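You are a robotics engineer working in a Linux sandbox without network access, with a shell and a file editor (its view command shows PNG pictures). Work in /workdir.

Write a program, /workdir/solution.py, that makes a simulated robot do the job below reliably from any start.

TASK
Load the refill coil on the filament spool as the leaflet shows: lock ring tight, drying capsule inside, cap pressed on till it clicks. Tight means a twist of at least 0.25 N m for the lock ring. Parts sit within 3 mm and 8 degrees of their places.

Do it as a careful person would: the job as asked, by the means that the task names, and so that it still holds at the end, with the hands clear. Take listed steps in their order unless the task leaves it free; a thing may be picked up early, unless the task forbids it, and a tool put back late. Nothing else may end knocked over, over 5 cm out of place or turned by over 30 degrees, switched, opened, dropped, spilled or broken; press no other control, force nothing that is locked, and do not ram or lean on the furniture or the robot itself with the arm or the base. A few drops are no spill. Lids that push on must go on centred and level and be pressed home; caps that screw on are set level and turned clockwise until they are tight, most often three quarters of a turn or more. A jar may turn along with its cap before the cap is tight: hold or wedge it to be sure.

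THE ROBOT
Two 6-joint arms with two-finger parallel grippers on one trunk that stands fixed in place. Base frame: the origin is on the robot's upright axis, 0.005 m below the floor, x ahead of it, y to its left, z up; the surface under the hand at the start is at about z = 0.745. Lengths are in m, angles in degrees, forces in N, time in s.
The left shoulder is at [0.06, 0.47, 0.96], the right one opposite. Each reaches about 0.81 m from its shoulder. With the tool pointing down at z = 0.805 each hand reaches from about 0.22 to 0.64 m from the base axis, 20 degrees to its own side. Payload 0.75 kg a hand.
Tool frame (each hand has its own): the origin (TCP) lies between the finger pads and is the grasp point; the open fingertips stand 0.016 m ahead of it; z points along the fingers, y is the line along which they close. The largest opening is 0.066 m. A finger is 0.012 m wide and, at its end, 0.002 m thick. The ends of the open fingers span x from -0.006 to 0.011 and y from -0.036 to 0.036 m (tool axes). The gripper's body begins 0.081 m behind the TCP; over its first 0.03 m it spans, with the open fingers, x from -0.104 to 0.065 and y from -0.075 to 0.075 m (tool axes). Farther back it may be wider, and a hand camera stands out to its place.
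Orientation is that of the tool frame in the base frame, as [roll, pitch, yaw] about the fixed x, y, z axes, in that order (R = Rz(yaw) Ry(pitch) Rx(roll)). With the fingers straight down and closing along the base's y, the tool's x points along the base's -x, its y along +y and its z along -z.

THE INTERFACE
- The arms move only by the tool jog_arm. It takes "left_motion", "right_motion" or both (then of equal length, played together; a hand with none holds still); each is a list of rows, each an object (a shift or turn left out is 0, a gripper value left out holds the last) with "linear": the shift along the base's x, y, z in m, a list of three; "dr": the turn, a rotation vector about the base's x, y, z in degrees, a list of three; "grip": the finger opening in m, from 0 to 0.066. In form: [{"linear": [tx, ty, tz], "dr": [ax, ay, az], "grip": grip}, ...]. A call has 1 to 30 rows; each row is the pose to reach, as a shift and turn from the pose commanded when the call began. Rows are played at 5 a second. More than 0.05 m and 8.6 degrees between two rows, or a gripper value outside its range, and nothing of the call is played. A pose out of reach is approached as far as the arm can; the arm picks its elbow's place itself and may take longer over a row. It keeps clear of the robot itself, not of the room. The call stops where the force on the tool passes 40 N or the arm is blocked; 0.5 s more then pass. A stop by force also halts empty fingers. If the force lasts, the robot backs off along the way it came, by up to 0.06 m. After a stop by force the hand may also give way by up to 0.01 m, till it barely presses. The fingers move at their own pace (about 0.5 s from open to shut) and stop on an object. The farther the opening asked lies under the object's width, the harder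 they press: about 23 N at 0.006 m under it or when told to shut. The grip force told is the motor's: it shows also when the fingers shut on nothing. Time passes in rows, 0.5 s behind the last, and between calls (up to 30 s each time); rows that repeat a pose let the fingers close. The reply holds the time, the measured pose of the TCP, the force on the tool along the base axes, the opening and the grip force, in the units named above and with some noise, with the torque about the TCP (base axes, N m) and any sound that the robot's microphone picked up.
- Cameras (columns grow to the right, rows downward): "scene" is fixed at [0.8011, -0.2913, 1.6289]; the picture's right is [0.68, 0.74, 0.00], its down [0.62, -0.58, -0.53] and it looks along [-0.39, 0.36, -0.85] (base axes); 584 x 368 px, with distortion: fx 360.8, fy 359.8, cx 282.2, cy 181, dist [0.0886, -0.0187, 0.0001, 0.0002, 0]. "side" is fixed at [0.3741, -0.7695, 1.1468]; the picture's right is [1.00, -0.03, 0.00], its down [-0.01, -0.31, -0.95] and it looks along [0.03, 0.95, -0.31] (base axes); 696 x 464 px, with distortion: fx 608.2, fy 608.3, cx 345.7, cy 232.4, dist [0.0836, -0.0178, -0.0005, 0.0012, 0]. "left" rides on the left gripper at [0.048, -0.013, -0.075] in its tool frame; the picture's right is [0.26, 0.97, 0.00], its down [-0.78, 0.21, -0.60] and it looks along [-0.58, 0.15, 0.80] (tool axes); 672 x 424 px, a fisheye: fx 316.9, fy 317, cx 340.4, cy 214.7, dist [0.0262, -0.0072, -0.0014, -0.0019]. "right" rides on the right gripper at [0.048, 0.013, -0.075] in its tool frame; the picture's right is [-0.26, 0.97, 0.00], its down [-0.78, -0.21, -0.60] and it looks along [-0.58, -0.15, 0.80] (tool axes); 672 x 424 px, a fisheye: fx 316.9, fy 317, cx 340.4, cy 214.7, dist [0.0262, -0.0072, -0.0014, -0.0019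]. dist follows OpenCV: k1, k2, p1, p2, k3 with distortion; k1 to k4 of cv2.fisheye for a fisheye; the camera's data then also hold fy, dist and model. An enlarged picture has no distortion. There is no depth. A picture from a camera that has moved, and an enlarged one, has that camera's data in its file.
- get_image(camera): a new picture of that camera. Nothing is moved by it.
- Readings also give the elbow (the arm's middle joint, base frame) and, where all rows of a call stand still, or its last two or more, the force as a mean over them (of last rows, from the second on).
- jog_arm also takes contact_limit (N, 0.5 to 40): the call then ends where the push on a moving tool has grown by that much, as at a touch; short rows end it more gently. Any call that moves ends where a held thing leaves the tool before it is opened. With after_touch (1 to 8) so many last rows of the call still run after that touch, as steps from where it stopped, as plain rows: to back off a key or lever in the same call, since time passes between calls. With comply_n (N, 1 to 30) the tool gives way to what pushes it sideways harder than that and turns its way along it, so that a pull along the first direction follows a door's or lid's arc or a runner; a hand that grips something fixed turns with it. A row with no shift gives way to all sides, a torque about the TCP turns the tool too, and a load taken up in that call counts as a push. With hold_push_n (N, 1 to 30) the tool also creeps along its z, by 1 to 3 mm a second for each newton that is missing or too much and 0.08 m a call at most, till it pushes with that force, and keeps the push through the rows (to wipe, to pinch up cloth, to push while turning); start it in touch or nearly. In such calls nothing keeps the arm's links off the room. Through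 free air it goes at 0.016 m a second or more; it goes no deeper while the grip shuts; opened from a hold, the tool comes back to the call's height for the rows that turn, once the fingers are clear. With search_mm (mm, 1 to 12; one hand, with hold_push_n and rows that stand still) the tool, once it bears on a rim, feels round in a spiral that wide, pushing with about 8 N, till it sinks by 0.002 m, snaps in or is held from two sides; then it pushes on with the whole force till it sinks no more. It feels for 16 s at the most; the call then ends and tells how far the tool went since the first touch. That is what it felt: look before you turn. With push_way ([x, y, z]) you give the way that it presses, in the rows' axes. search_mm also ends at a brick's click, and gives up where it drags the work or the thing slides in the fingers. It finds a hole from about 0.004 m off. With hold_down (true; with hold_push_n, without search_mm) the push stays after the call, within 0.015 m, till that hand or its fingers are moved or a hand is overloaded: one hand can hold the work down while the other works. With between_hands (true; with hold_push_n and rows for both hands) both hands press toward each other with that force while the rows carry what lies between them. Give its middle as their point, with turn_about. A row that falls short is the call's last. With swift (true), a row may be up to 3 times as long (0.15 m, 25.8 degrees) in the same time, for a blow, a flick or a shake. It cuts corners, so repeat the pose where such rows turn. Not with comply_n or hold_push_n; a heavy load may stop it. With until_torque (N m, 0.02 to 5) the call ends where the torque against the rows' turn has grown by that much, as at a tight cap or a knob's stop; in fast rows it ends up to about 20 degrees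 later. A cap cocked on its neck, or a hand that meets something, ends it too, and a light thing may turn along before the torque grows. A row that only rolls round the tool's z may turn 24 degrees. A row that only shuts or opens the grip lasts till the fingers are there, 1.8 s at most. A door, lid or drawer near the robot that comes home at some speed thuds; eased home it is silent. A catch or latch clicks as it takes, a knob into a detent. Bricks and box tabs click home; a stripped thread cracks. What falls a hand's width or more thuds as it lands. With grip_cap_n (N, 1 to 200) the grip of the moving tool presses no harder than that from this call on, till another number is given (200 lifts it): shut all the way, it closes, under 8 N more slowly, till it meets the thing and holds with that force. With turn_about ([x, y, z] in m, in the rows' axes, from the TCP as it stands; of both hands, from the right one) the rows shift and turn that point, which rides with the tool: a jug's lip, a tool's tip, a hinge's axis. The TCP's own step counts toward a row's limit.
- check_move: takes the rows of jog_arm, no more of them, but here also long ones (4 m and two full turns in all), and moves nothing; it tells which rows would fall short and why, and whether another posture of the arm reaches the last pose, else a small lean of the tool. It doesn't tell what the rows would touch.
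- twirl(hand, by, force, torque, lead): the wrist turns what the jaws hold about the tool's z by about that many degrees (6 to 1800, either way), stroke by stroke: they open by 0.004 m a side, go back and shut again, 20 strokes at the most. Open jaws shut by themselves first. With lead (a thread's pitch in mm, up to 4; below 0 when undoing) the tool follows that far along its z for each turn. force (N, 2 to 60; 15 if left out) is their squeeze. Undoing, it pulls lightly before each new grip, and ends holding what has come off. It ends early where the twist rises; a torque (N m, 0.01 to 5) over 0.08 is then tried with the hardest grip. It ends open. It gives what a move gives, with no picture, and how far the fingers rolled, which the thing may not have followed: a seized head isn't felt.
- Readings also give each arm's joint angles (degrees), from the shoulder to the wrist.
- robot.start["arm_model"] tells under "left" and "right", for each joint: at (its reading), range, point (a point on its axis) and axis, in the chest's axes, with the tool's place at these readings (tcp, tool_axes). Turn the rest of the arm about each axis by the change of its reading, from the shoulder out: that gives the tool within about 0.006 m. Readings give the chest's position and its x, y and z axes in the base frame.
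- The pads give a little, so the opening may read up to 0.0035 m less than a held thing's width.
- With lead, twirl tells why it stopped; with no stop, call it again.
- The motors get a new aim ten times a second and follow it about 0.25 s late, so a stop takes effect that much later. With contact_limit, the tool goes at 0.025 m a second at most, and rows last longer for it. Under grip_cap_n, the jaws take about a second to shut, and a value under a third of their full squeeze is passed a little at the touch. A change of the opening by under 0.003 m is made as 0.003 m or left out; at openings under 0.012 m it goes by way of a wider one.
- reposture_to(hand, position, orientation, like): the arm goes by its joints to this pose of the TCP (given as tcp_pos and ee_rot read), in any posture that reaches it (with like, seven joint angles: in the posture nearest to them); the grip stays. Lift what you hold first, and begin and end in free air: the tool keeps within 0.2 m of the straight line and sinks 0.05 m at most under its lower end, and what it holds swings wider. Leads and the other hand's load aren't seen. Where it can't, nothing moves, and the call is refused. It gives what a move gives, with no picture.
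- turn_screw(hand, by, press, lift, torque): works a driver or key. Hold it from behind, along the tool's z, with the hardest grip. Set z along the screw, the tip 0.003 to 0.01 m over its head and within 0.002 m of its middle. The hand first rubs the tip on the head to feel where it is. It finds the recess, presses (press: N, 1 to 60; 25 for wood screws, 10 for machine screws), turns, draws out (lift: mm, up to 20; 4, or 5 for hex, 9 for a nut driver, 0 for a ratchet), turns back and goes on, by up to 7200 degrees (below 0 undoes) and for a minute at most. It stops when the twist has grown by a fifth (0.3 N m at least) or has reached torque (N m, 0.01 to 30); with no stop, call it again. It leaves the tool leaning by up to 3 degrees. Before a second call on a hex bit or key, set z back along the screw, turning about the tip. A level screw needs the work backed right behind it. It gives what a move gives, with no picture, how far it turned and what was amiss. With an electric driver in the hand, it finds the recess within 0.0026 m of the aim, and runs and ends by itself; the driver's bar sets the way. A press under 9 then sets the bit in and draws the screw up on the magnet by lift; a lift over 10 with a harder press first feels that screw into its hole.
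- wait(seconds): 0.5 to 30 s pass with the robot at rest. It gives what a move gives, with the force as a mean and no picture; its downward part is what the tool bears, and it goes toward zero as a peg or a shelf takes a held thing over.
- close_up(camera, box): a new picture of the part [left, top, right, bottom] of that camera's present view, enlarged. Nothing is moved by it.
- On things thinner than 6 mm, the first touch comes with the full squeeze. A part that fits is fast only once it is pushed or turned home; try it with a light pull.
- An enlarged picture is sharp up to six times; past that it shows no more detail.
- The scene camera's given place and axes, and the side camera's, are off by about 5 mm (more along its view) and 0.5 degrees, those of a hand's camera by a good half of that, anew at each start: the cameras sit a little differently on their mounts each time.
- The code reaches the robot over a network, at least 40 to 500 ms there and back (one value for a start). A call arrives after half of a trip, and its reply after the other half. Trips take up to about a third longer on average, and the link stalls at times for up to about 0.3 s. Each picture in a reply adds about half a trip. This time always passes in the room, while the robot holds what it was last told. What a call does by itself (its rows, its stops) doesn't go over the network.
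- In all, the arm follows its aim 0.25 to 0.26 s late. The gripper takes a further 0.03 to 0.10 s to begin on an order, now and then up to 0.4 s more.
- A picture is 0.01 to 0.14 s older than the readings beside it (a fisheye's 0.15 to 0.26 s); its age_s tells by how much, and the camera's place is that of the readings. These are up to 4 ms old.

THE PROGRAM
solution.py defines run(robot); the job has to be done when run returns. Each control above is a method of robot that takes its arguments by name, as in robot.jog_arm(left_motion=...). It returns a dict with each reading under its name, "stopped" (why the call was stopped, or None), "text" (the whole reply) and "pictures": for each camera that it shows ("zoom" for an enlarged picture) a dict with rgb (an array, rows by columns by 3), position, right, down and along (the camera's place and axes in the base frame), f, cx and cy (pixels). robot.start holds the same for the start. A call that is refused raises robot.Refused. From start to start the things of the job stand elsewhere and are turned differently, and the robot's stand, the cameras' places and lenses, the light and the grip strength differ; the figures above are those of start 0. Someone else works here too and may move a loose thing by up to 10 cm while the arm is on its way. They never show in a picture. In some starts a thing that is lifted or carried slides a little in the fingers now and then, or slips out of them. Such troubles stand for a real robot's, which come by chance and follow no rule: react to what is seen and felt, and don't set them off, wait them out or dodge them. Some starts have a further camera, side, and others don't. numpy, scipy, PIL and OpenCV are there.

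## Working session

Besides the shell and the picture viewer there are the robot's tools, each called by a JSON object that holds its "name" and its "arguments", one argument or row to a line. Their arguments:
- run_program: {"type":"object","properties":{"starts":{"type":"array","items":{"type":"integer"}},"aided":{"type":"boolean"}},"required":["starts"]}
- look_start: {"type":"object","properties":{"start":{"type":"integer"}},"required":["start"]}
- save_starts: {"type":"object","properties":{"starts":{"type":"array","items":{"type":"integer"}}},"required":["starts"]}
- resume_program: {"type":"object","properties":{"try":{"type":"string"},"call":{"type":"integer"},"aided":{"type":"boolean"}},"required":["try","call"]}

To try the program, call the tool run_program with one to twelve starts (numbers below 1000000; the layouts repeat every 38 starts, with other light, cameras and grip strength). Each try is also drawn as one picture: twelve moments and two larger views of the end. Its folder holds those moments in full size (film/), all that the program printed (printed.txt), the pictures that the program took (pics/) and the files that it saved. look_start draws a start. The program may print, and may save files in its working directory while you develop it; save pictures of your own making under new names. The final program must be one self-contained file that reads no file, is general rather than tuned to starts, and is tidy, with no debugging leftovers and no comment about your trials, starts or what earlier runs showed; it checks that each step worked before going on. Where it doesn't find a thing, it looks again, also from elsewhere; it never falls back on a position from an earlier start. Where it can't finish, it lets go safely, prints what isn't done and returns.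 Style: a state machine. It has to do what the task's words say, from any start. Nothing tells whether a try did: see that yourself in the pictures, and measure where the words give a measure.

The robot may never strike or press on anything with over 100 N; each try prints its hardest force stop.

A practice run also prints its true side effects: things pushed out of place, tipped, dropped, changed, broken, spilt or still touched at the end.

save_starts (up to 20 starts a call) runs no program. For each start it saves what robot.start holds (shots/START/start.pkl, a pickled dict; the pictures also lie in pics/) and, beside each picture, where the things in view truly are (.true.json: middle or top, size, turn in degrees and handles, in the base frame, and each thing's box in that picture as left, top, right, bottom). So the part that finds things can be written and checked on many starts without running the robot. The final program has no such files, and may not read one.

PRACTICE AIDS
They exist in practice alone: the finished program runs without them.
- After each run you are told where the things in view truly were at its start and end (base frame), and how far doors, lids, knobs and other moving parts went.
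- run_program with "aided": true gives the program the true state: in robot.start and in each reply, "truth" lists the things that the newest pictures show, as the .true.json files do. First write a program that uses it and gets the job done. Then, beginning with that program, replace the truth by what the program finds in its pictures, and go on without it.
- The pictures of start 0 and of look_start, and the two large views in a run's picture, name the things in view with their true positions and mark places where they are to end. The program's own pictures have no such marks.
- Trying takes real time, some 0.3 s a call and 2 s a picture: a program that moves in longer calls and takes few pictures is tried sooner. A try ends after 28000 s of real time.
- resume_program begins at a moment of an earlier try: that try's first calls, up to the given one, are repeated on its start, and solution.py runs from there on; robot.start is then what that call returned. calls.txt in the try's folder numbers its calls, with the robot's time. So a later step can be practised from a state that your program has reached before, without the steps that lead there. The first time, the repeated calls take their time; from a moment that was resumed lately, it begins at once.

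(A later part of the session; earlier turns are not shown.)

```bash
cd /workdir && python3 -c "
import json,pickle,numpy as np
for s in range(28):
    T={}
    for c in ['scene','left','right','side']:
        try:
            for t in json.load(open(f'shots/{s}/pics/000_{c}.true.json'))['things']: T[t['name']]=t
        except Exception as e: print(e)
    d=pickle.load(open(f'shots/{s}/start.pkl','rb'))
    print('==',s, list(d['pictures']), d['pictures']['scene']['position'], d['pictures']['scene']['rgb'].shape, d['pictures']['scene']['f'], d['pictures']['left']['rgb'].shape, d['pictures']['left']['f'], d['pictures']['left']['model'],d['left_tcp_pos'],d['right_tcp_pos'])
    for n in sorted(T):
        t=T[n]; print('   ',n.ljust(16),t['centre'],t['size'],t['yaw'],t['tilt'],t['foot_top_z'], {k:v for k,v in t.items() if k not in ('name','centre','size','yaw','tilt','foot_top_z','box')})
"; python3 -c "import cv2,scipy,numpy,PIL;print(cv2.__version__,scipy.__version__,numpy.__version__)"; python3 -c "import matplotlib"; python3 -c "import torch"; python3 -c "import sklearn"; which gcc
```

```text
== 0 ['scene', 'right', 'left', 'side'] [ 0.8011 -0.2913  1.6289] (368, 584, 3) 360.8 (424, 672, 3) 316.9 fisheye [0.2991, 0.1881, 1.08] [0.3324, -0.1162, 1.0087]
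    drying capsule   [0.34, 0.167, 0.787] [0.018, 0.018, 0.068] -85.0 0 [0.753, 0.821] {}
    lock ring        [0.345, 0.047, 0.76] [0.054, 0.054, 0.014] -85.0 0 [0.753, 0.767] {}
    refill coil      [0.446, 0.358, 0.773] [0.141, 0.139, 0.041] -12.0 7 [0.743, 0.804] {}
    spool flange     [0.541, -0.153, 0.765] [0.152, 0.15, 0.024] -71.0 0 [0.753, 0.777] {}
    spool half       [0.484, 0.068, 0.795] [0.152, 0.15, 0.084] -85.0 0 [0.753, 0.837] {}
    stem cap         [0.325, -0.138, 0.766] [0.036, 0.036, 0.027] -12.0 0 [0.753, 0.78] {}
    work board       [0.439, 0.065, 0.756] [0.58, 0.34, 0.022] -85.0 0 [0.745, 0.767] {}
== 1 ['scene', 'right', 'left', 'side'] [0.256  0.6882 1.4895] (368, 584, 3) 433.5 (424, 672, 3) 316.9 fisheye [0.3093, 0.1712, 1.0726] [0.3457, -0.0659, 0.9656]
    drying capsule   [0.467, 0.133, 0.782] [0.018, 0.018, 0.068] 36.0 0 [0.748, 0.816] {}
    lock ring        [0.451, 0.062, 0.755] [0.054, 0.054, 0.014] -87.0 0 [0.748, 0.762] {}
    refill coil      [0.533, 0.284, 0.768] [0.141, 0.139, 0.041] -119.0 0 [0.748, 0.789] {}
    spool flange     [0.634, -0.141, 0.76] [0.152, 0.15, 0.024] 116.0 0 [0.748, 0.772] {}
    spool half       [0.59, 0.08, 0.79] [0.152, 0.15, 0.084] -87.0 0 [0.748, 0.832] {}
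    stem cap         [0.38, 0.048, 0.761] [0.036, 0.036, 0.027] -6.0 0 [0.748, 0.775] {}
    work board       [0.545, 0.078, 0.751] [0.58, 0.34, 0.022] -87.0 0 [0.74, 0.762] {}
== 2 ['scene', 'right', 'left', 'side'] [ 0.2339 -0.7213  1.3869] (368, 584, 3) 443.1 (424, 672, 3) 316.9 fisheye [0.2609, 0.1243, 1.0711] [0.3338, -0.1131, 1.0251]
    drying capsule   [0.405, 0.066, 0.78] [0.018, 0.018, 0.068] -75.0 0 [0.746, 0.814] {}
    lock ring        [0.349, -0.091, 0.753] [0.054, 0.054, 0.014] 93.0 0 [0.746, 0.76] {}
    refill coil      [0.506, 0.224, 0.766] [0.141, 0.139, 0.041] -136.0 0 [0.746, 0.787] {}
    spool flange     [0.488, -0.272, 0.758] [0.152, 0.15, 0.024] 161.0 0 [0.746, 0.77] {}
    spool half       [0.496, -0.052, 0.788] [0.152, 0.15, 0.084] -95.0 0 [0.746, 0.83] {}
    stem cap         [0.301, 0.08, 0.759] [0.036, 0.036, 0.027] 127.0 0 [0.746, 0.773] {}
    work board       [0.451, -0.049, 0.749] [0.58, 0.34, 0.022] -95.0 0 [0.738, 0.76] {}
== 3 ['scene', 'right', 'left', 'side'] [0.4101 0.7698 1.4554] (368, 584, 3) 430.8 (424, 672, 3) 316.9 fisheye [0.3576, 0.216, 1.0452] [0.278, -0.0755, 1.0668]
    drying capsule   [0.438, -0.019, 0.779] [0.018, 0.018, 0.068] 53.0 0 [0.745, 0.813] {}
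    lock ring        [0.434, 0.047, 0.752] [0.054, 0.054, 0.014] -94.0 0 [0.745, 0.759] {}
    refill coil      [0.562, 0.298, 0.766] [0.141, 0.139, 0.041] -121.0 0 [0.745, 0.786] {}
    spool flange     [0.583, -0.166, 0.757] [0.152, 0.15, 0.024] -75.0 0 [0.745, 0.769] {}
    spool half       [0.574, 0.047, 0.787] [0.152, 0.15, 0.084] -94.0 0 [0.745, 0.83] {}
    stem cap         [0.391, 0.186, 0.759] [0.036, 0.036, 0.027] -51.0 0 [0.745, 0.772] {}
    work board       [0.529, 0.05, 0.748] [0.58, 0.34, 0.022] -94.0 0 [0.737, 0.759] {}
== 4 ['scene', 'right', 'left', 'side'] [ 0.6957 -0.4979  1.5735] (368, 584, 3) 361.5 (424, 672, 3) 316.9 fisheye [0.3221, 0.144, 1.0421] [0.3262, -0.1337, 1.0313]
    drying capsule   [0.391, 0.087, 0.779] [0.018, 0.018, 0.068] -52.0 0 [0.745, 0.813] {}
    lock ring        [0.36, 0.015, 0.752] [0.054, 0.054, 0.014] -86.0 0 [0.745, 0.759] {}
    refill coil      [0.406, 0.283, 0.765] [0.141, 0.139, 0.041] -49.0 0 [0.745, 0.786] {}
    spool flange     [0.546, -0.184, 0.757] [0.152, 0.15, 0.024] -32.0 0 [0.745, 0.769] {}
    spool half       [0.499, 0.034, 0.787] [0.152, 0.15, 0.084] -86.0 0 [0.745, 0.829] {}
    stem cap         [0.273, 0.032, 0.755] [0.036, 0.036, 0.027] 107.0 20 [0.735, 0.775] {}
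    work board       [0.454, 0.031, 0.748] [0.58, 0.34, 0.022] -86.0 0 [0.737, 0.759] {}
== 5 ['scene', 'right', 'left', 'side'] [0.1242 0.6889 1.4555] (368, 584, 3) 465.2 (424, 672, 3) 316.9 fisheye [0.3331, 0.3044, 1.088] [0.3498, -0.0435, 1.0041]
    drying capsule   [0.341, 0.181, 0.78] [0.018, 0.018, 0.068] 129.0 0 [0.746, 0.814] {}
    lock ring        [0.381, 0.065, 0.753] [0.054, 0.054, 0.014] -90.0 0 [0.746, 0.76] {}
    refill coil      [0.374, 0.356, 0.766] [0.141, 0.139, 0.041] -171.0 0 [0.746, 0.787] {}
    spool flange     [0.438, -0.091, 0.758] [0.152, 0.15, 0.024] 95.0 0 [0.746, 0.77] {}
    spool half       [0.491, 0.141, 0.788] [0.152, 0.15, 0.084] -83.0 0 [0.746, 0.83] {}
    stem cap         [0.283, 0.186, 0.759] [0.036, 0.036, 0.027] -95.0 0 [0.746, 0.773] {}
    work board       [0.446, 0.135, 0.749] [0.58, 0.34, 0.022] -83.0 0 [0.738, 0.76] {}
== 6 ['scene', 'right', 'left', 'side'] [0.8996 0.2963 1.5099] (368, 584, 3) 451.0 (424, 672, 3) 316.9 fisheye [0.3303, 0.1246, 1.0314] [0.3557, -0.2175, 1.0435]
    drying capsule   [0.359, -0.06, 0.778] [0.018, 0.018, 0.068] 152.0 0 [0.744, 0.812] {}
    lock ring        [0.36, 0.035, 0.751] [0.054, 0.054, 0.014] 5.0 0 [0.744, 0.758] {}
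    refill coil      [0.448, 0.245, 0.764] [0.141, 0.139, 0.041] -89.0 0 [0.744, 0.785] {}
    spool flange     [0.444, -0.246, 0.756] [0.152, 0.15, 0.024] -8.0 0 [0.744, 0.768] {}
    spool half       [0.485, -0.012, 0.786] [0.152, 0.15, 0.084] -86.0 0 [0.744, 0.828] {}
    stem cap         [0.296, -0.111, 0.757] [0.036, 0.036, 0.027] 55.0 0 [0.744, 0.771] {}
    work board       [0.44, -0.015, 0.747] [0.58, 0.34, 0.022] -86.0 0 [0.736, 0.758] {}
== 7 ['scene', 'right', 'left', 'side'] [0.2969 0.7595 1.3933] (368, 584, 3) 426.1 (424, 672, 3) 316.9 fisheye [0.3321, 0.1194, 1.0438] [0.337, -0.1034, 1.0283]
    drying capsule   [0.358, 0.044, 0.777] [0.018, 0.018, 0.068] 153.0 0 [0.743, 0.811] {}
    lock ring        [0.327, -0.017, 0.75] [0.054, 0.054, 0.014] -75.0 0 [0.743, 0.757] {}
    refill coil      [0.434, 0.28, 0.763] [0.141, 0.139, 0.041] 45.0 0 [0.743, 0.784] {}
    spool flange     [0.463, -0.166, 0.755] [0.152, 0.15, 0.024] -93.0 0 [0.743, 0.767] {}
    spool half       [0.474, 0.029, 0.785] [0.152, 0.15, 0.084] -93.0 0 [0.743, 0.827] {}
    stem cap         [0.332, -0.147, 0.756] [0.036, 0.036, 0.027] 101.0 0 [0.743, 0.77] {}
    work board       [0.429, 0.031, 0.746] [0.58, 0.34, 0.022] -93.0 0 [0.735, 0.757] {}
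== 8 ['scene', 'right', 'left', 'side'] [0.4233 0.6335 1.4739] (368, 584, 3) 445.3 (424, 672, 3) 316.9 fisheye [0.4151, 0.2072, 0.9849] [0.2736, -0.0916, 1.0582]
    drying capsule   [0.476, 0.114, 0.778] [0.018, 0.018, 0.068] -96.0 0 [0.744, 0.812] {}
    lock ring        [0.475, 0.042, 0.751] [0.054, 0.054, 0.014] 66.0 0 [0.744, 0.758] {}
    refill coil      [0.629, 0.2, 0.764] [0.141, 0.139, 0.041] 179.0 0 [0.744, 0.785] {}
    spool flange     [0.587, -0.239, 0.756] [0.152, 0.15, 0.024] -119.0 0 [0.744, 0.768] {}
    spool half       [0.599, -0.009, 0.786] [0.152, 0.15, 0.084] -96.0 0 [0.744, 0.828] {}
    stem cap         [0.452, 0.177, 0.757] [0.036, 0.036, 0.027] 115.0 0 [0.744, 0.771] {}
    work board       [0.554, -0.004, 0.747] [0.58, 0.34, 0.022] -96.0 0 [0.736, 0.758] {}
== 9 ['scene', 'right', 'left', 'side'] [0.2433 0.7763 1.3566] (368, 584, 3) 450.6 (424, 672, 3) 316.9 fisheye [0.3237, 0.1405, 1.0206] [0.3368, -0.1014, 1.0102]
    drying capsule   [0.446, 0.131, 0.787] [0.018, 0.018, 0.068] -88.0 0 [0.753, 0.821] {}
    lock ring        [0.457, 0.04, 0.76] [0.054, 0.054, 0.014] -28.0 0 [0.753, 0.767] {}
    refill coil      [0.524, 0.28, 0.773] [0.141, 0.139, 0.041] 25.0 0 [0.753, 0.794] {}
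    spool flange     [0.621, -0.201, 0.765] [0.152, 0.15, 0.024] 156.0 0 [0.753, 0.777] {}
    spool half       [0.584, 0.026, 0.795] [0.152, 0.15, 0.084] -88.0 0 [0.753, 0.837] {}
    stem cap         [0.459, -0.183, 0.766] [0.036, 0.036, 0.027] -56.0 0 [0.753, 0.78] {}
    work board       [0.539, 0.024, 0.756] [0.58, 0.34, 0.022] -88.0 0 [0.745, 0.767] {}
== 10 ['scene', 'right', 'left', 'side'] [0.2276 0.7973 1.3285] (368, 584, 3) 455.1 (424, 672, 3) 316.9 fisheye [0.4494, 0.3079, 1.0028] [0.2785, -0.0733, 1.0407]
    drying capsule   [0.362, 0.159, 0.778] [0.018, 0.018, 0.068] -87.0 0 [0.744, 0.812] {}
    lock ring        [0.372, -0.006, 0.751] [0.054, 0.054, 0.014] 35.0 0 [0.744, 0.758] {}
    refill coil      [0.47, 0.3, 0.764] [0.141, 0.139, 0.041] -32.0 0 [0.744, 0.785] {}
    spool flange     [0.514, -0.137, 0.756] [0.152, 0.15, 0.024] -87.0 0 [0.744, 0.768] {}
    spool half       [0.503, 0.057, 0.786] [0.152, 0.15, 0.084] -87.0 0 [0.744, 0.828] {}
    spool leaflet    [0.771, 0.092, 0.868] [0.42, 0.193, 0.265] -93.0 0 [0.736, 1.001] {}
    stem cap         [0.333, -0.085, 0.757] [0.036, 0.036, 0.027] -31.0 0 [0.744, 0.771] {}
    work board       [0.458, 0.055, 0.747] [0.58, 0.34, 0.022] -87.0 0 [0.736, 0.758] {}
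== 11 ['scene', 'right', 'left', 'side'] [ 0.3051 -0.6904  1.4648] (368, 584, 3) 493.4 (424, 672, 3) 316.9 fisheye [0.3436, 0.0788, 0.9672] [0.3052, -0.1789, 1.0785]
    drying capsule   [0.439, 0.051, 0.783] [0.018, 0.018, 0.068] -85.0 0 [0.749, 0.817] {}
    lock ring        [0.444, -0.069, 0.756] [0.054, 0.054, 0.014] -85.0 0 [0.749, 0.763] {}
    refill coil      [0.591, 0.153, 0.77] [0.141, 0.139, 0.041] 43.0 0 [0.749, 0.79] {}
    spool flange     [0.607, -0.262, 0.761] [0.152, 0.15, 0.024] 80.0 0 [0.749, 0.773] {}
    spool half       [0.582, -0.048, 0.791] [0.152, 0.15, 0.084] -85.0 0 [0.749, 0.834] {}
    stem cap         [0.372, -0.236, 0.76] [0.036, 0.036, 0.027] -103.0 20 [0.74, 0.781] {}
    work board       [0.538, -0.051, 0.752] [0.58, 0.34, 0.022] -85.0 0 [0.741, 0.763] {}
== 12 ['scene', 'right', 'left', 'side'] [0.1639 1.0819 1.6529] (368, 584, 3) 497.3 (424, 672, 3) 316.9 fisheye [0.3348, 0.2489, 1.0193] [0.3501, -0.0346, 0.9869]
    drying capsule   [0.397, 0.214, 0.776] [0.018, 0.018, 0.068] 128.0 0 [0.742, 0.81] {}
    lock ring        [0.357, 0.094, 0.749] [0.054, 0.054, 0.014] -88.0 0 [0.742, 0.756] {}
    refill coil      [0.429, 0.374, 0.763] [0.141, 0.139, 0.041] 42.0 0 [0.742, 0.783] {}
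    spool flange     [0.473, -0.114, 0.754] [0.152, 0.15, 0.024] -138.0 0 [0.742, 0.766] {}
    spool half       [0.496, 0.108, 0.785] [0.152, 0.15, 0.084] -88.0 0 [0.742, 0.827] {}
    stem cap         [0.333, 0.152, 0.756] [0.036, 0.036, 0.027] -176.0 0 [0.742, 0.769] {}
    work board       [0.451, 0.107, 0.745] [0.58, 0.34, 0.022] -88.0 0 [0.734, 0.756] {}
== 13 ['scene', 'right', 'left', 'side'] [ 0.3134 -0.5196  1.5695] (368, 584, 3) 439.8 (424, 672, 3) 316.9 fisheye [0.2624, 0.1219, 1.0696] [0.2711, -0.0978, 1.0848]
    drying capsule   [0.458, 0.131, 0.789] [0.018, 0.018, 0.068] -159.0 0 [0.755, 0.823] {}
    lock ring        [0.399, -0.028, 0.762] [0.054, 0.054, 0.014] -102.0 0 [0.755, 0.769] {}
    refill coil      [0.561, 0.261, 0.775] [0.141, 0.139, 0.041] -125.0 0 [0.755, 0.796] {}
    spool flange     [0.521, -0.19, 0.767] [0.152, 0.15, 0.024] -96.0 0 [0.755, 0.779] {}
    spool half       [0.54, 0.004, 0.797] [0.152, 0.15, 0.084] -96.0 0 [0.755, 0.839] {}
    stem cap         [0.357, -0.13, 0.768] [0.036, 0.036, 0.027] -167.0 0 [0.755, 0.782] {}
    work board       [0.495, 0.008, 0.758] [0.58, 0.34, 0.022] -96.0 0 [0.747, 0.769] {}
== 14 ['scene', 'right', 'left', 'side'] [0.1951 0.9272 1.5988] (368, 584, 3) 497.3 (424, 672, 3) 316.9 fisheye [0.3882, 0.1499, 0.9609] [0.3651, -0.2005, 0.9875]
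    drying capsule   [0.423, 0.044, 0.776] [0.018, 0.018, 0.068] -80.0 0 [0.742, 0.81] {}
    lock ring        [0.406, -0.09, 0.749] [0.054, 0.054, 0.014] -165.0 0 [0.742, 0.756] {}
    refill coil      [0.555, 0.247, 0.762] [0.141, 0.139, 0.041] 103.0 0 [0.742, 0.783] {}
    spool flange     [0.436, -0.271, 0.754] [0.152, 0.15, 0.024] 104.0 0 [0.742, 0.766] {}
    spool half       [0.544, -0.028, 0.784] [0.152, 0.15, 0.084] -85.0 0 [0.742, 0.826] {}
    stem cap         [0.344, 0.058, 0.755] [0.036, 0.036, 0.027] 179.0 0 [0.742, 0.769] {}
    work board       [0.499, -0.032, 0.745] [0.58, 0.34, 0.022] -85.0 0 [0.734, 0.756] {}
== 15 ['scene', 'right', 'left', 'side'] [ 0.0781 -0.3834  1.5495] (368, 584, 3) 497.3 (424, 672, 3) 316.9 fisheye [0.3293, 0.2572, 1.0823] [0.3467, -0.057, 0.9589]
    drying capsule   [0.346, 0.149, 0.775] [0.018, 0.018, 0.068] 89.0 0 [0.741, 0.809] {}
    lock ring        [0.35, 0.091, 0.748] [0.054, 0.054, 0.014] -100.0 0 [0.741, 0.755] {}
    refill coil      [0.502, 0.277, 0.762] [0.141, 0.139, 0.041] -10.0 0 [0.741, 0.782] {}
    spool flange     [0.422, -0.146, 0.753] [0.152, 0.15, 0.024] 90.0 0 [0.741, 0.765] {}
    spool half       [0.477, 0.085, 0.784] [0.152, 0.15, 0.084] -89.0 0 [0.741, 0.826] {}
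    spool leaflet    [0.734, -0.024, 0.866] [0.42, 0.193, 0.265] -94.0 0 [0.733, 0.999] {}
    stem cap         [0.269, 0.134, 0.755] [0.036, 0.036, 0.027] 149.0 0 [0.741, 0.768] {}
    work board       [0.432, 0.084, 0.744] [0.58, 0.34, 0.022] -89.0 0 [0.733, 0.755] {}
== 16 ['scene', 'right', 'left', 'side'] [ 0.0981 -1.4004  1.754 ] (368, 584, 3) 497.3 (424, 672, 3) 316.9 fisheye [0.3425, 0.0817, 0.9758] [0.4471, -0.3564, 1.0418]
    drying capsule   [0.426, -0.086, 0.792] [0.018, 0.018, 0.068] -68.0 0 [0.758, 0.826] {}
    lock ring        [0.404, -0.142, 0.765] [0.054, 0.054, 0.014] 6.0 0 [0.758, 0.772] {}
    refill coil      [0.527, 0.152, 0.778] [0.141, 0.139, 0.041] 165.0 0 [0.758, 0.799] {}
    spool flange     [0.514, -0.308, 0.77] [0.152, 0.15, 0.024] -169.0 0 [0.758, 0.782] {}
    spool half       [0.536, -0.102, 0.8] [0.152, 0.15, 0.084] -92.0 0 [0.758, 0.842] {}
    stem cap         [0.305, -0.217, 0.768] [0.036, 0.036, 0.027] 11.0 19 [0.749, 0.788] {}
    work board       [0.491, -0.1, 0.761] [0.58, 0.34, 0.022] -92.0 0 [0.75, 0.772] {}
== 17 ['scene', 'right', 'left', 'side'] [0.9117 0.3349 1.5356] (368, 584, 3) 492.8 (424, 672, 3) 316.9 fisheye [0.2864, 0.0328, 1.0525] [0.401, -0.3585, 1.0092]
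    drying capsule   [0.456, -0.088, 0.781] [0.018, 0.018, 0.068] 53.0 0 [0.747, 0.815] {}
    lock ring        [0.429, -0.182, 0.754] [0.054, 0.054, 0.014] -155.0 0 [0.747, 0.761] {}
    refill coil      [0.552, 0.086, 0.767] [0.141, 0.139, 0.041] 117.0 0 [0.747, 0.788] {}
    spool flange     [0.588, -0.355, 0.759] [0.152, 0.15, 0.024] -59.0 0 [0.747, 0.771] {}
    spool half       [0.572, -0.152, 0.789] [0.152, 0.15, 0.084] -96.0 0 [0.747, 0.831] {}
    stem cap         [0.339, -0.21, 0.757] [0.036, 0.036, 0.027] -2.0 20 [0.738, 0.777] {}
    work board       [0.527, -0.147, 0.75] [0.58, 0.34, 0.022] -96.0 0 [0.739, 0.761] {}
== 18 ['scene', 'right', 'left', 'side'] [0.0398 1.0089 1.9903] (368, 584, 3) 497.3 (424, 672, 3) 316.9 fisheye [0.3514, 0.0036, 0.9618] [0.3354, -0.2491, 1.0236]
    drying capsule   [0.401, -0.058, 0.779] [0.018, 0.018, 0.068] -7.0 0 [0.745, 0.813] {}
    lock ring        [0.369, -0.128, 0.752] [0.054, 0.054, 0.014] -94.0 0 [0.745, 0.759] {}
    refill coil      [0.548, 0.069, 0.766] [0.141, 0.139, 0.041] -22.0 0 [0.745, 0.786] {}
    spool flange     [0.525, -0.351, 0.757] [0.152, 0.15, 0.024] -121.0 0 [0.745, 0.769] {}
    spool half       [0.509, -0.128, 0.787] [0.152, 0.15, 0.084] -94.0 0 [0.745, 0.83] {}
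    stem cap         [0.322, -0.211, 0.759] [0.036, 0.036, 0.027] -22.0 0 [0.745, 0.772] {}
    work board       [0.464, -0.125, 0.748] [0.58, 0.34, 0.022] -94.0 0 [0.737, 0.759] {}
== 19 ['scene', 'right', 'left', 'side'] [ 0.9576 -0.2382  1.4683] (368, 584, 3) 384.9 (424, 672, 3) 316.9 fisheye [0.4091, 0.3693, 1.0124] [0.3489, -0.0423, 0.9595]
    drying capsule   [0.371, 0.183, 0.776] [0.018, 0.018, 0.068] 116.0 0 [0.742, 0.81] {}
    lock ring        [0.355, 0.108, 0.749] [0.054, 0.054, 0.014] 31.0 0 [0.742, 0.756] {}
    refill coil      [0.53, 0.328, 0.763] [0.141, 0.139, 0.041] 157.0 0 [0.742, 0.783] {}
    spool flange     [0.5, -0.097, 0.754] [0.152, 0.15, 0.024] -89.0 0 [0.742, 0.766] {}
    spool half       [0.496, 0.098, 0.784] [0.152, 0.15, 0.084] -89.0 0 [0.742, 0.826] {}
    spool leaflet    [0.762, 0.009, 0.867] [0.42, 0.193, 0.265] -87.0 0 [0.734, 1.0] {}
    stem cap         [0.318, 0.0, 0.756] [0.036, 0.036, 0.027] 48.0 0 [0.742, 0.769] {}
    work board       [0.451, 0.097, 0.745] [0.58, 0.34, 0.022] -89.0 0 [0.734, 0.756] {}
== 20 ['scene', 'right', 'left', 'side'] [ 0.4995 -0.6543  1.4696] (368, 584, 3) 418.3 (424, 672, 3) 316.9 fisheye [0.3188, 0.152, 1.0531] [0.3248, -0.1368, 0.9963]
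    drying capsule   [0.409, 0.08, 0.784] [0.018, 0.018, 0.068] -55.0 0 [0.75, 0.818] {}
    lock ring        [0.372, -0.07, 0.757] [0.054, 0.054, 0.014] -124.0 0 [0.75, 0.764] {}
    refill coil      [0.549, 0.203, 0.771] [0.141, 0.139, 0.041] 45.0 0 [0.75, 0.791] {}
    spool flange     [0.35, -0.241, 0.762] [0.152, 0.15, 0.024] -105.0 0 [0.75, 0.774] {}
    spool half       [0.509, -0.035, 0.793] [0.152, 0.15, 0.084] -96.0 0 [0.75, 0.835] {}
    stem cap         [0.382, 0.171, 0.764] [0.036, 0.036, 0.027] 65.0 0 [0.75, 0.777] {}
    work board       [0.465, -0.03, 0.753] [0.58, 0.34, 0.022] -96.0 0 [0.742, 0.764] {}
== 21 ['scene', 'right', 'left', 'side'] [0.24   0.7031 1.4913] (368, 584, 3) 414.7 (424, 672, 3) 316.9 fisheye [0.3605, 0.211, 1.0022] [0.3425, -0.084, 1.03]
    drying capsule   [0.325, 0.077, 0.775] [0.018, 0.018, 0.068] 96.0 0 [0.741, 0.809] {}
    lock ring        [0.334, -0.012, 0.748] [0.054, 0.054, 0.014] -23.0 0 [0.741, 0.755] {}
    refill coil      [0.436, 0.321, 0.762] [0.141, 0.139, 0.041] -99.0 0 [0.741, 0.782] {}
    spool flange     [0.482, -0.151, 0.753] [0.152, 0.15, 0.024] -87.0 0 [0.741, 0.765] {}
    spool half       [0.47, 0.043, 0.784] [0.152, 0.15, 0.084] -87.0 0 [0.741, 0.826] {}
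    stem cap         [0.312, 0.19, 0.755] [0.036, 0.036, 0.027] 68.0 0 [0.741, 0.768] {}
    work board       [0.425, 0.041, 0.744] [0.58, 0.34, 0.022] -87.0 0 [0.733, 0.755] {}
== 22 ['scene', 'right', 'left', 'side'] [ 0.9002 -0.2334  1.5306] (368, 584, 3) 399.5 (424, 672, 3) 316.9 fisheye [0.2874, 0.0122, 1.0492] [0.349, -0.3424, 1.084]
    drying capsule   [0.36, -0.061, 0.774] [0.018, 0.018, 0.068] -88.0 0 [0.74, 0.808] {}
    lock ring        [0.317, -0.163, 0.747] [0.054, 0.054, 0.014] 120.0 0 [0.74, 0.754] {}
    refill coil      [0.468, 0.117, 0.76] [0.141, 0.139, 0.041] 79.0 0 [0.74, 0.781] {}
    spool flange     [0.44, -0.311, 0.752] [0.152, 0.15, 0.024] -95.0 0 [0.74, 0.764] {}
    spool half       [0.456, -0.117, 0.782] [0.152, 0.15, 0.084] -95.0 0 [0.74, 0.824] {}
    stem cap         [0.322, -0.302, 0.753] [0.036, 0.036, 0.027] -108.0 0 [0.74, 0.767] {}
    work board       [0.411, -0.113, 0.743] [0.58, 0.34, 0.022] -95.0 0 [0.732, 0.754] {}
== 23 ['scene', 'right', 'left', 'side'] [0.9623 0.3043 1.4815] (368, 584, 3) 401.2 (424, 672, 3) 316.9 fisheye [0.3208, 0.1487, 1.0193] [0.4231, -0.2427, 1.0044]
    drying capsule   [0.369, 0.045, 0.782] [0.018, 0.018, 0.068] 81.0 0 [0.748, 0.816] {}
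    lock ring        [0.367, -0.025, 0.755] [0.054, 0.054, 0.014] 111.0 0 [0.748, 0.762] {}
    refill coil      [0.49, 0.237, 0.768] [0.141, 0.139, 0.041] -176.0 0 [0.748, 0.789] {}
    spool flange     [0.505, -0.222, 0.76] [0.152, 0.15, 0.024] -87.0 0 [0.748, 0.772] {}
    spool half       [0.493, -0.027, 0.79] [0.152, 0.15, 0.084] -87.0 0 [0.748, 0.832] {}
    stem cap         [0.277, -0.125, 0.76] [0.036, 0.036, 0.027] 113.0 26 [0.737, 0.782] {}
    work board       [0.448, -0.03, 0.751] [0.58, 0.34, 0.022] -87.0 0 [0.74, 0.762] {}
== 24 ['scene', 'right', 'left', 'side'] [0.4828 0.5152 1.4588] (368, 584, 3) 410.2 (424, 672, 3) 316.9 fisheye [0.2876, 0.01, 1.0547] [0.3138, -0.3199, 1.0416]
    drying capsule   [0.485, -0.116, 0.787] [0.018, 0.018, 0.068] -102.0 0 [0.753, 0.821] {}
    lock ring        [0.443, -0.207, 0.76] [0.054, 0.054, 0.014] 20.0 0 [0.753, 0.767] {}
    refill coil      [0.541, 0.082, 0.773] [0.141, 0.139, 0.041] -152.0 0 [0.753, 0.794] {}
    spool flange     [0.561, -0.356, 0.765] [0.152, 0.15, 0.024] -96.0 0 [0.753, 0.777] {}
    spool half       [0.581, -0.162, 0.795] [0.152, 0.15, 0.084] -96.0 0 [0.753, 0.837] {}
    stem cap         [0.398, -0.289, 0.766] [0.036, 0.036, 0.027] -129.0 0 [0.753, 0.78] {}
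    work board       [0.536, -0.157, 0.756] [0.58, 0.34, 0.022] -96.0 0 [0.745, 0.767] {}
== 25 ['scene', 'right', 'left', 'side'] [0.9703 0.399  1.4176] (368, 584, 3) 415.9 (424, 672, 3) 316.9 fisheye [0.3554, 0.2191, 0.9957] [0.3382, -0.0958, 0.9695]
    drying capsule   [0.384, 0.135, 0.785] [0.018, 0.018, 0.068] -86.0 0 [0.751, 0.819] {}
    lock ring        [0.394, 0.075, 0.758] [0.054, 0.054, 0.014] 12.0 0 [0.751, 0.765] {}
    refill coil      [0.429, 0.282, 0.772] [0.141, 0.139, 0.041] 179.0 0 [0.751, 0.792] {}
    spool flange     [0.463, -0.144, 0.763] [0.152, 0.15, 0.024] 86.0 0 [0.751, 0.775] {}
    spool half       [0.522, 0.065, 0.793] [0.152, 0.15, 0.084] -86.0 0 [0.751, 0.835] {}
    stem cap         [0.326, -0.064, 0.765] [0.036, 0.036, 0.027] 104.0 0 [0.751, 0.778] {}
    work board       [0.477, 0.062, 0.754] [0.58, 0.34, 0.022] -86.0 0 [0.743, 0.765] {}
== 26 ['scene', 'right', 'left', 'side'] [ 0.4025 -0.4237  1.5232] (368, 584, 3) 395.9 (424, 672, 3) 316.9 fisheye [0.3695, 0.2966, 1.0264] [0.2812, -0.0623, 1.0796]
    drying capsule   [0.352, 0.191, 0.772] [0.018, 0.018, 0.068] -56.0 0 [0.738, 0.806] {}
    lock ring        [0.35, 0.097, 0.745] [0.054, 0.054, 0.014] -87.0 0 [0.738, 0.752] {}
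    refill coil      [0.463, 0.39, 0.758] [0.141, 0.139, 0.041] 104.0 0 [0.738, 0.779] {}
    spool flange     [0.471, -0.075, 0.75] [0.152, 0.15, 0.024] -8.0 0 [0.738, 0.762] {}
    spool half       [0.49, 0.114, 0.78] [0.152, 0.15, 0.084] -87.0 0 [0.738, 0.822] {}
    stem cap         [0.338, -0.058, 0.751] [0.036, 0.036, 0.027] 83.0 0 [0.738, 0.765] {}
    work board       [0.445, 0.112, 0.741] [0.58, 0.34, 0.022] -87.0 0 [0.73, 0.752] {}
== 27 ['scene', 'right', 'left', 'side'] [ 0.301  -0.9161  1.5824] (368, 584, 3) 497.3 (424, 672, 3) 316.9 fisheye [0.356, 0.2192, 1.0179] [0.3235, -0.1396, 1.0152]
    drying capsule   [0.425, 0.152, 0.786] [0.018, 0.018, 0.068] 1.0 0 [0.752, 0.82] {}
    lock ring        [0.39, -0.01, 0.759] [0.054, 0.054, 0.014] 45.0 0 [0.752, 0.766] {}
    refill coil      [0.482, 0.3, 0.773] [0.141, 0.139, 0.041] 52.0 0 [0.752, 0.793] {}
    spool flange     [0.478, -0.175, 0.764] [0.152, 0.15, 0.024] -7.0 0 [0.752, 0.776] {}
    spool half       [0.528, 0.027, 0.795] [0.152, 0.15, 0.084] -92.0 0 [0.752, 0.837] {}
    stem cap         [0.345, -0.086, 0.766] [0.036, 0.036, 0.027] 132.0 0 [0.752, 0.779] {}
    work board       [0.483, 0.029, 0.755] [0.58, 0.34, 0.022] -92.0 0 [0.744, 0.766] {}
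4.12.0 1.16.1 2.3.5Traceback (most recent call last):
  File "<string>", line 1, in <module>
    import matplotlib
ModuleNotFoundError: No module named 'matplotlib'
Traceback (most recent call last):
  File "<string>", line 1, in <module>
    import torch
ModuleNotFoundError: No module named 'torch'
Traceback (most recent call last):
  File "<string>", line 1, in <module>
    import sklearn
ModuleNotFoundError: No module named 'sklearn'
which: no gcc in (/usr/local/sbin:/usr/local/bin:/usr/sbin:/usr/bin:/sbin:/bin)
```

```bash
cd /workdir && mkdir -p tmp && cat > mont.py <<'E'
import sys,cv2,numpy as np
def mont(files,out,cols,scale=1.0,labels=None):
    ims=[]
    for i,f in enumerate(files):
        im=cv2.imread(f) if isinstance(f,str) else f.copy()
        if scale!=1: im=cv2.resize(im,None,fx=scale,fy=scale,interpolation=cv2.INTER_AREA if scale<1 else cv2.INTER_CUBIC)
        t=labels[i] if labels else (f[-28:] if isinstance(f,str) else str(i))
        cv2.putText(im,t,(3,14),0,0.45,(0,0,0),3);cv2.putText(im,t,(3,14),0,0.45,(0,255,255),1)
        ims.append(im)
    h=max(i.shape[0] for i in ims);w=max(i.shape[1] for i in ims)
    rows=(len(ims)+cols-1)//cols
    M=np.zeros((rows*h,cols*w,3),np.uint8)
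    for k,im in enumerate(ims):
        r,c=divmod(k,cols);M[r*h:r*h+im.shape[0],c*w:c*w+im.shape[1]]=im
    cv2.imwrite(out,M)
if __name__=='__main__':
    mont(sys.argv[4:],sys.argv[1],int(sys.argv[2]),float(sys.argv[3]))
E
python3 mont.py tmp/m1.png 3 1 $(for i in 1 2 3 4 5 6 7 8 9 10 11 12; do echo shots/$i/pics/000_scene.png; done)
python3 mont.py tmp/m2.png 3 1 $(for i in 13 14 15 16 17 18 19 20 21 22 23 27; do echo shots/$i/pics/000_scene.png; done)
python3 mont.py tmp/m3.png 3 0.9 $(for i in 1 2 3 4 5 6 7 8 9; do echo shots/$i/pics/000_side.png; done)
```

```text
(no output)
```

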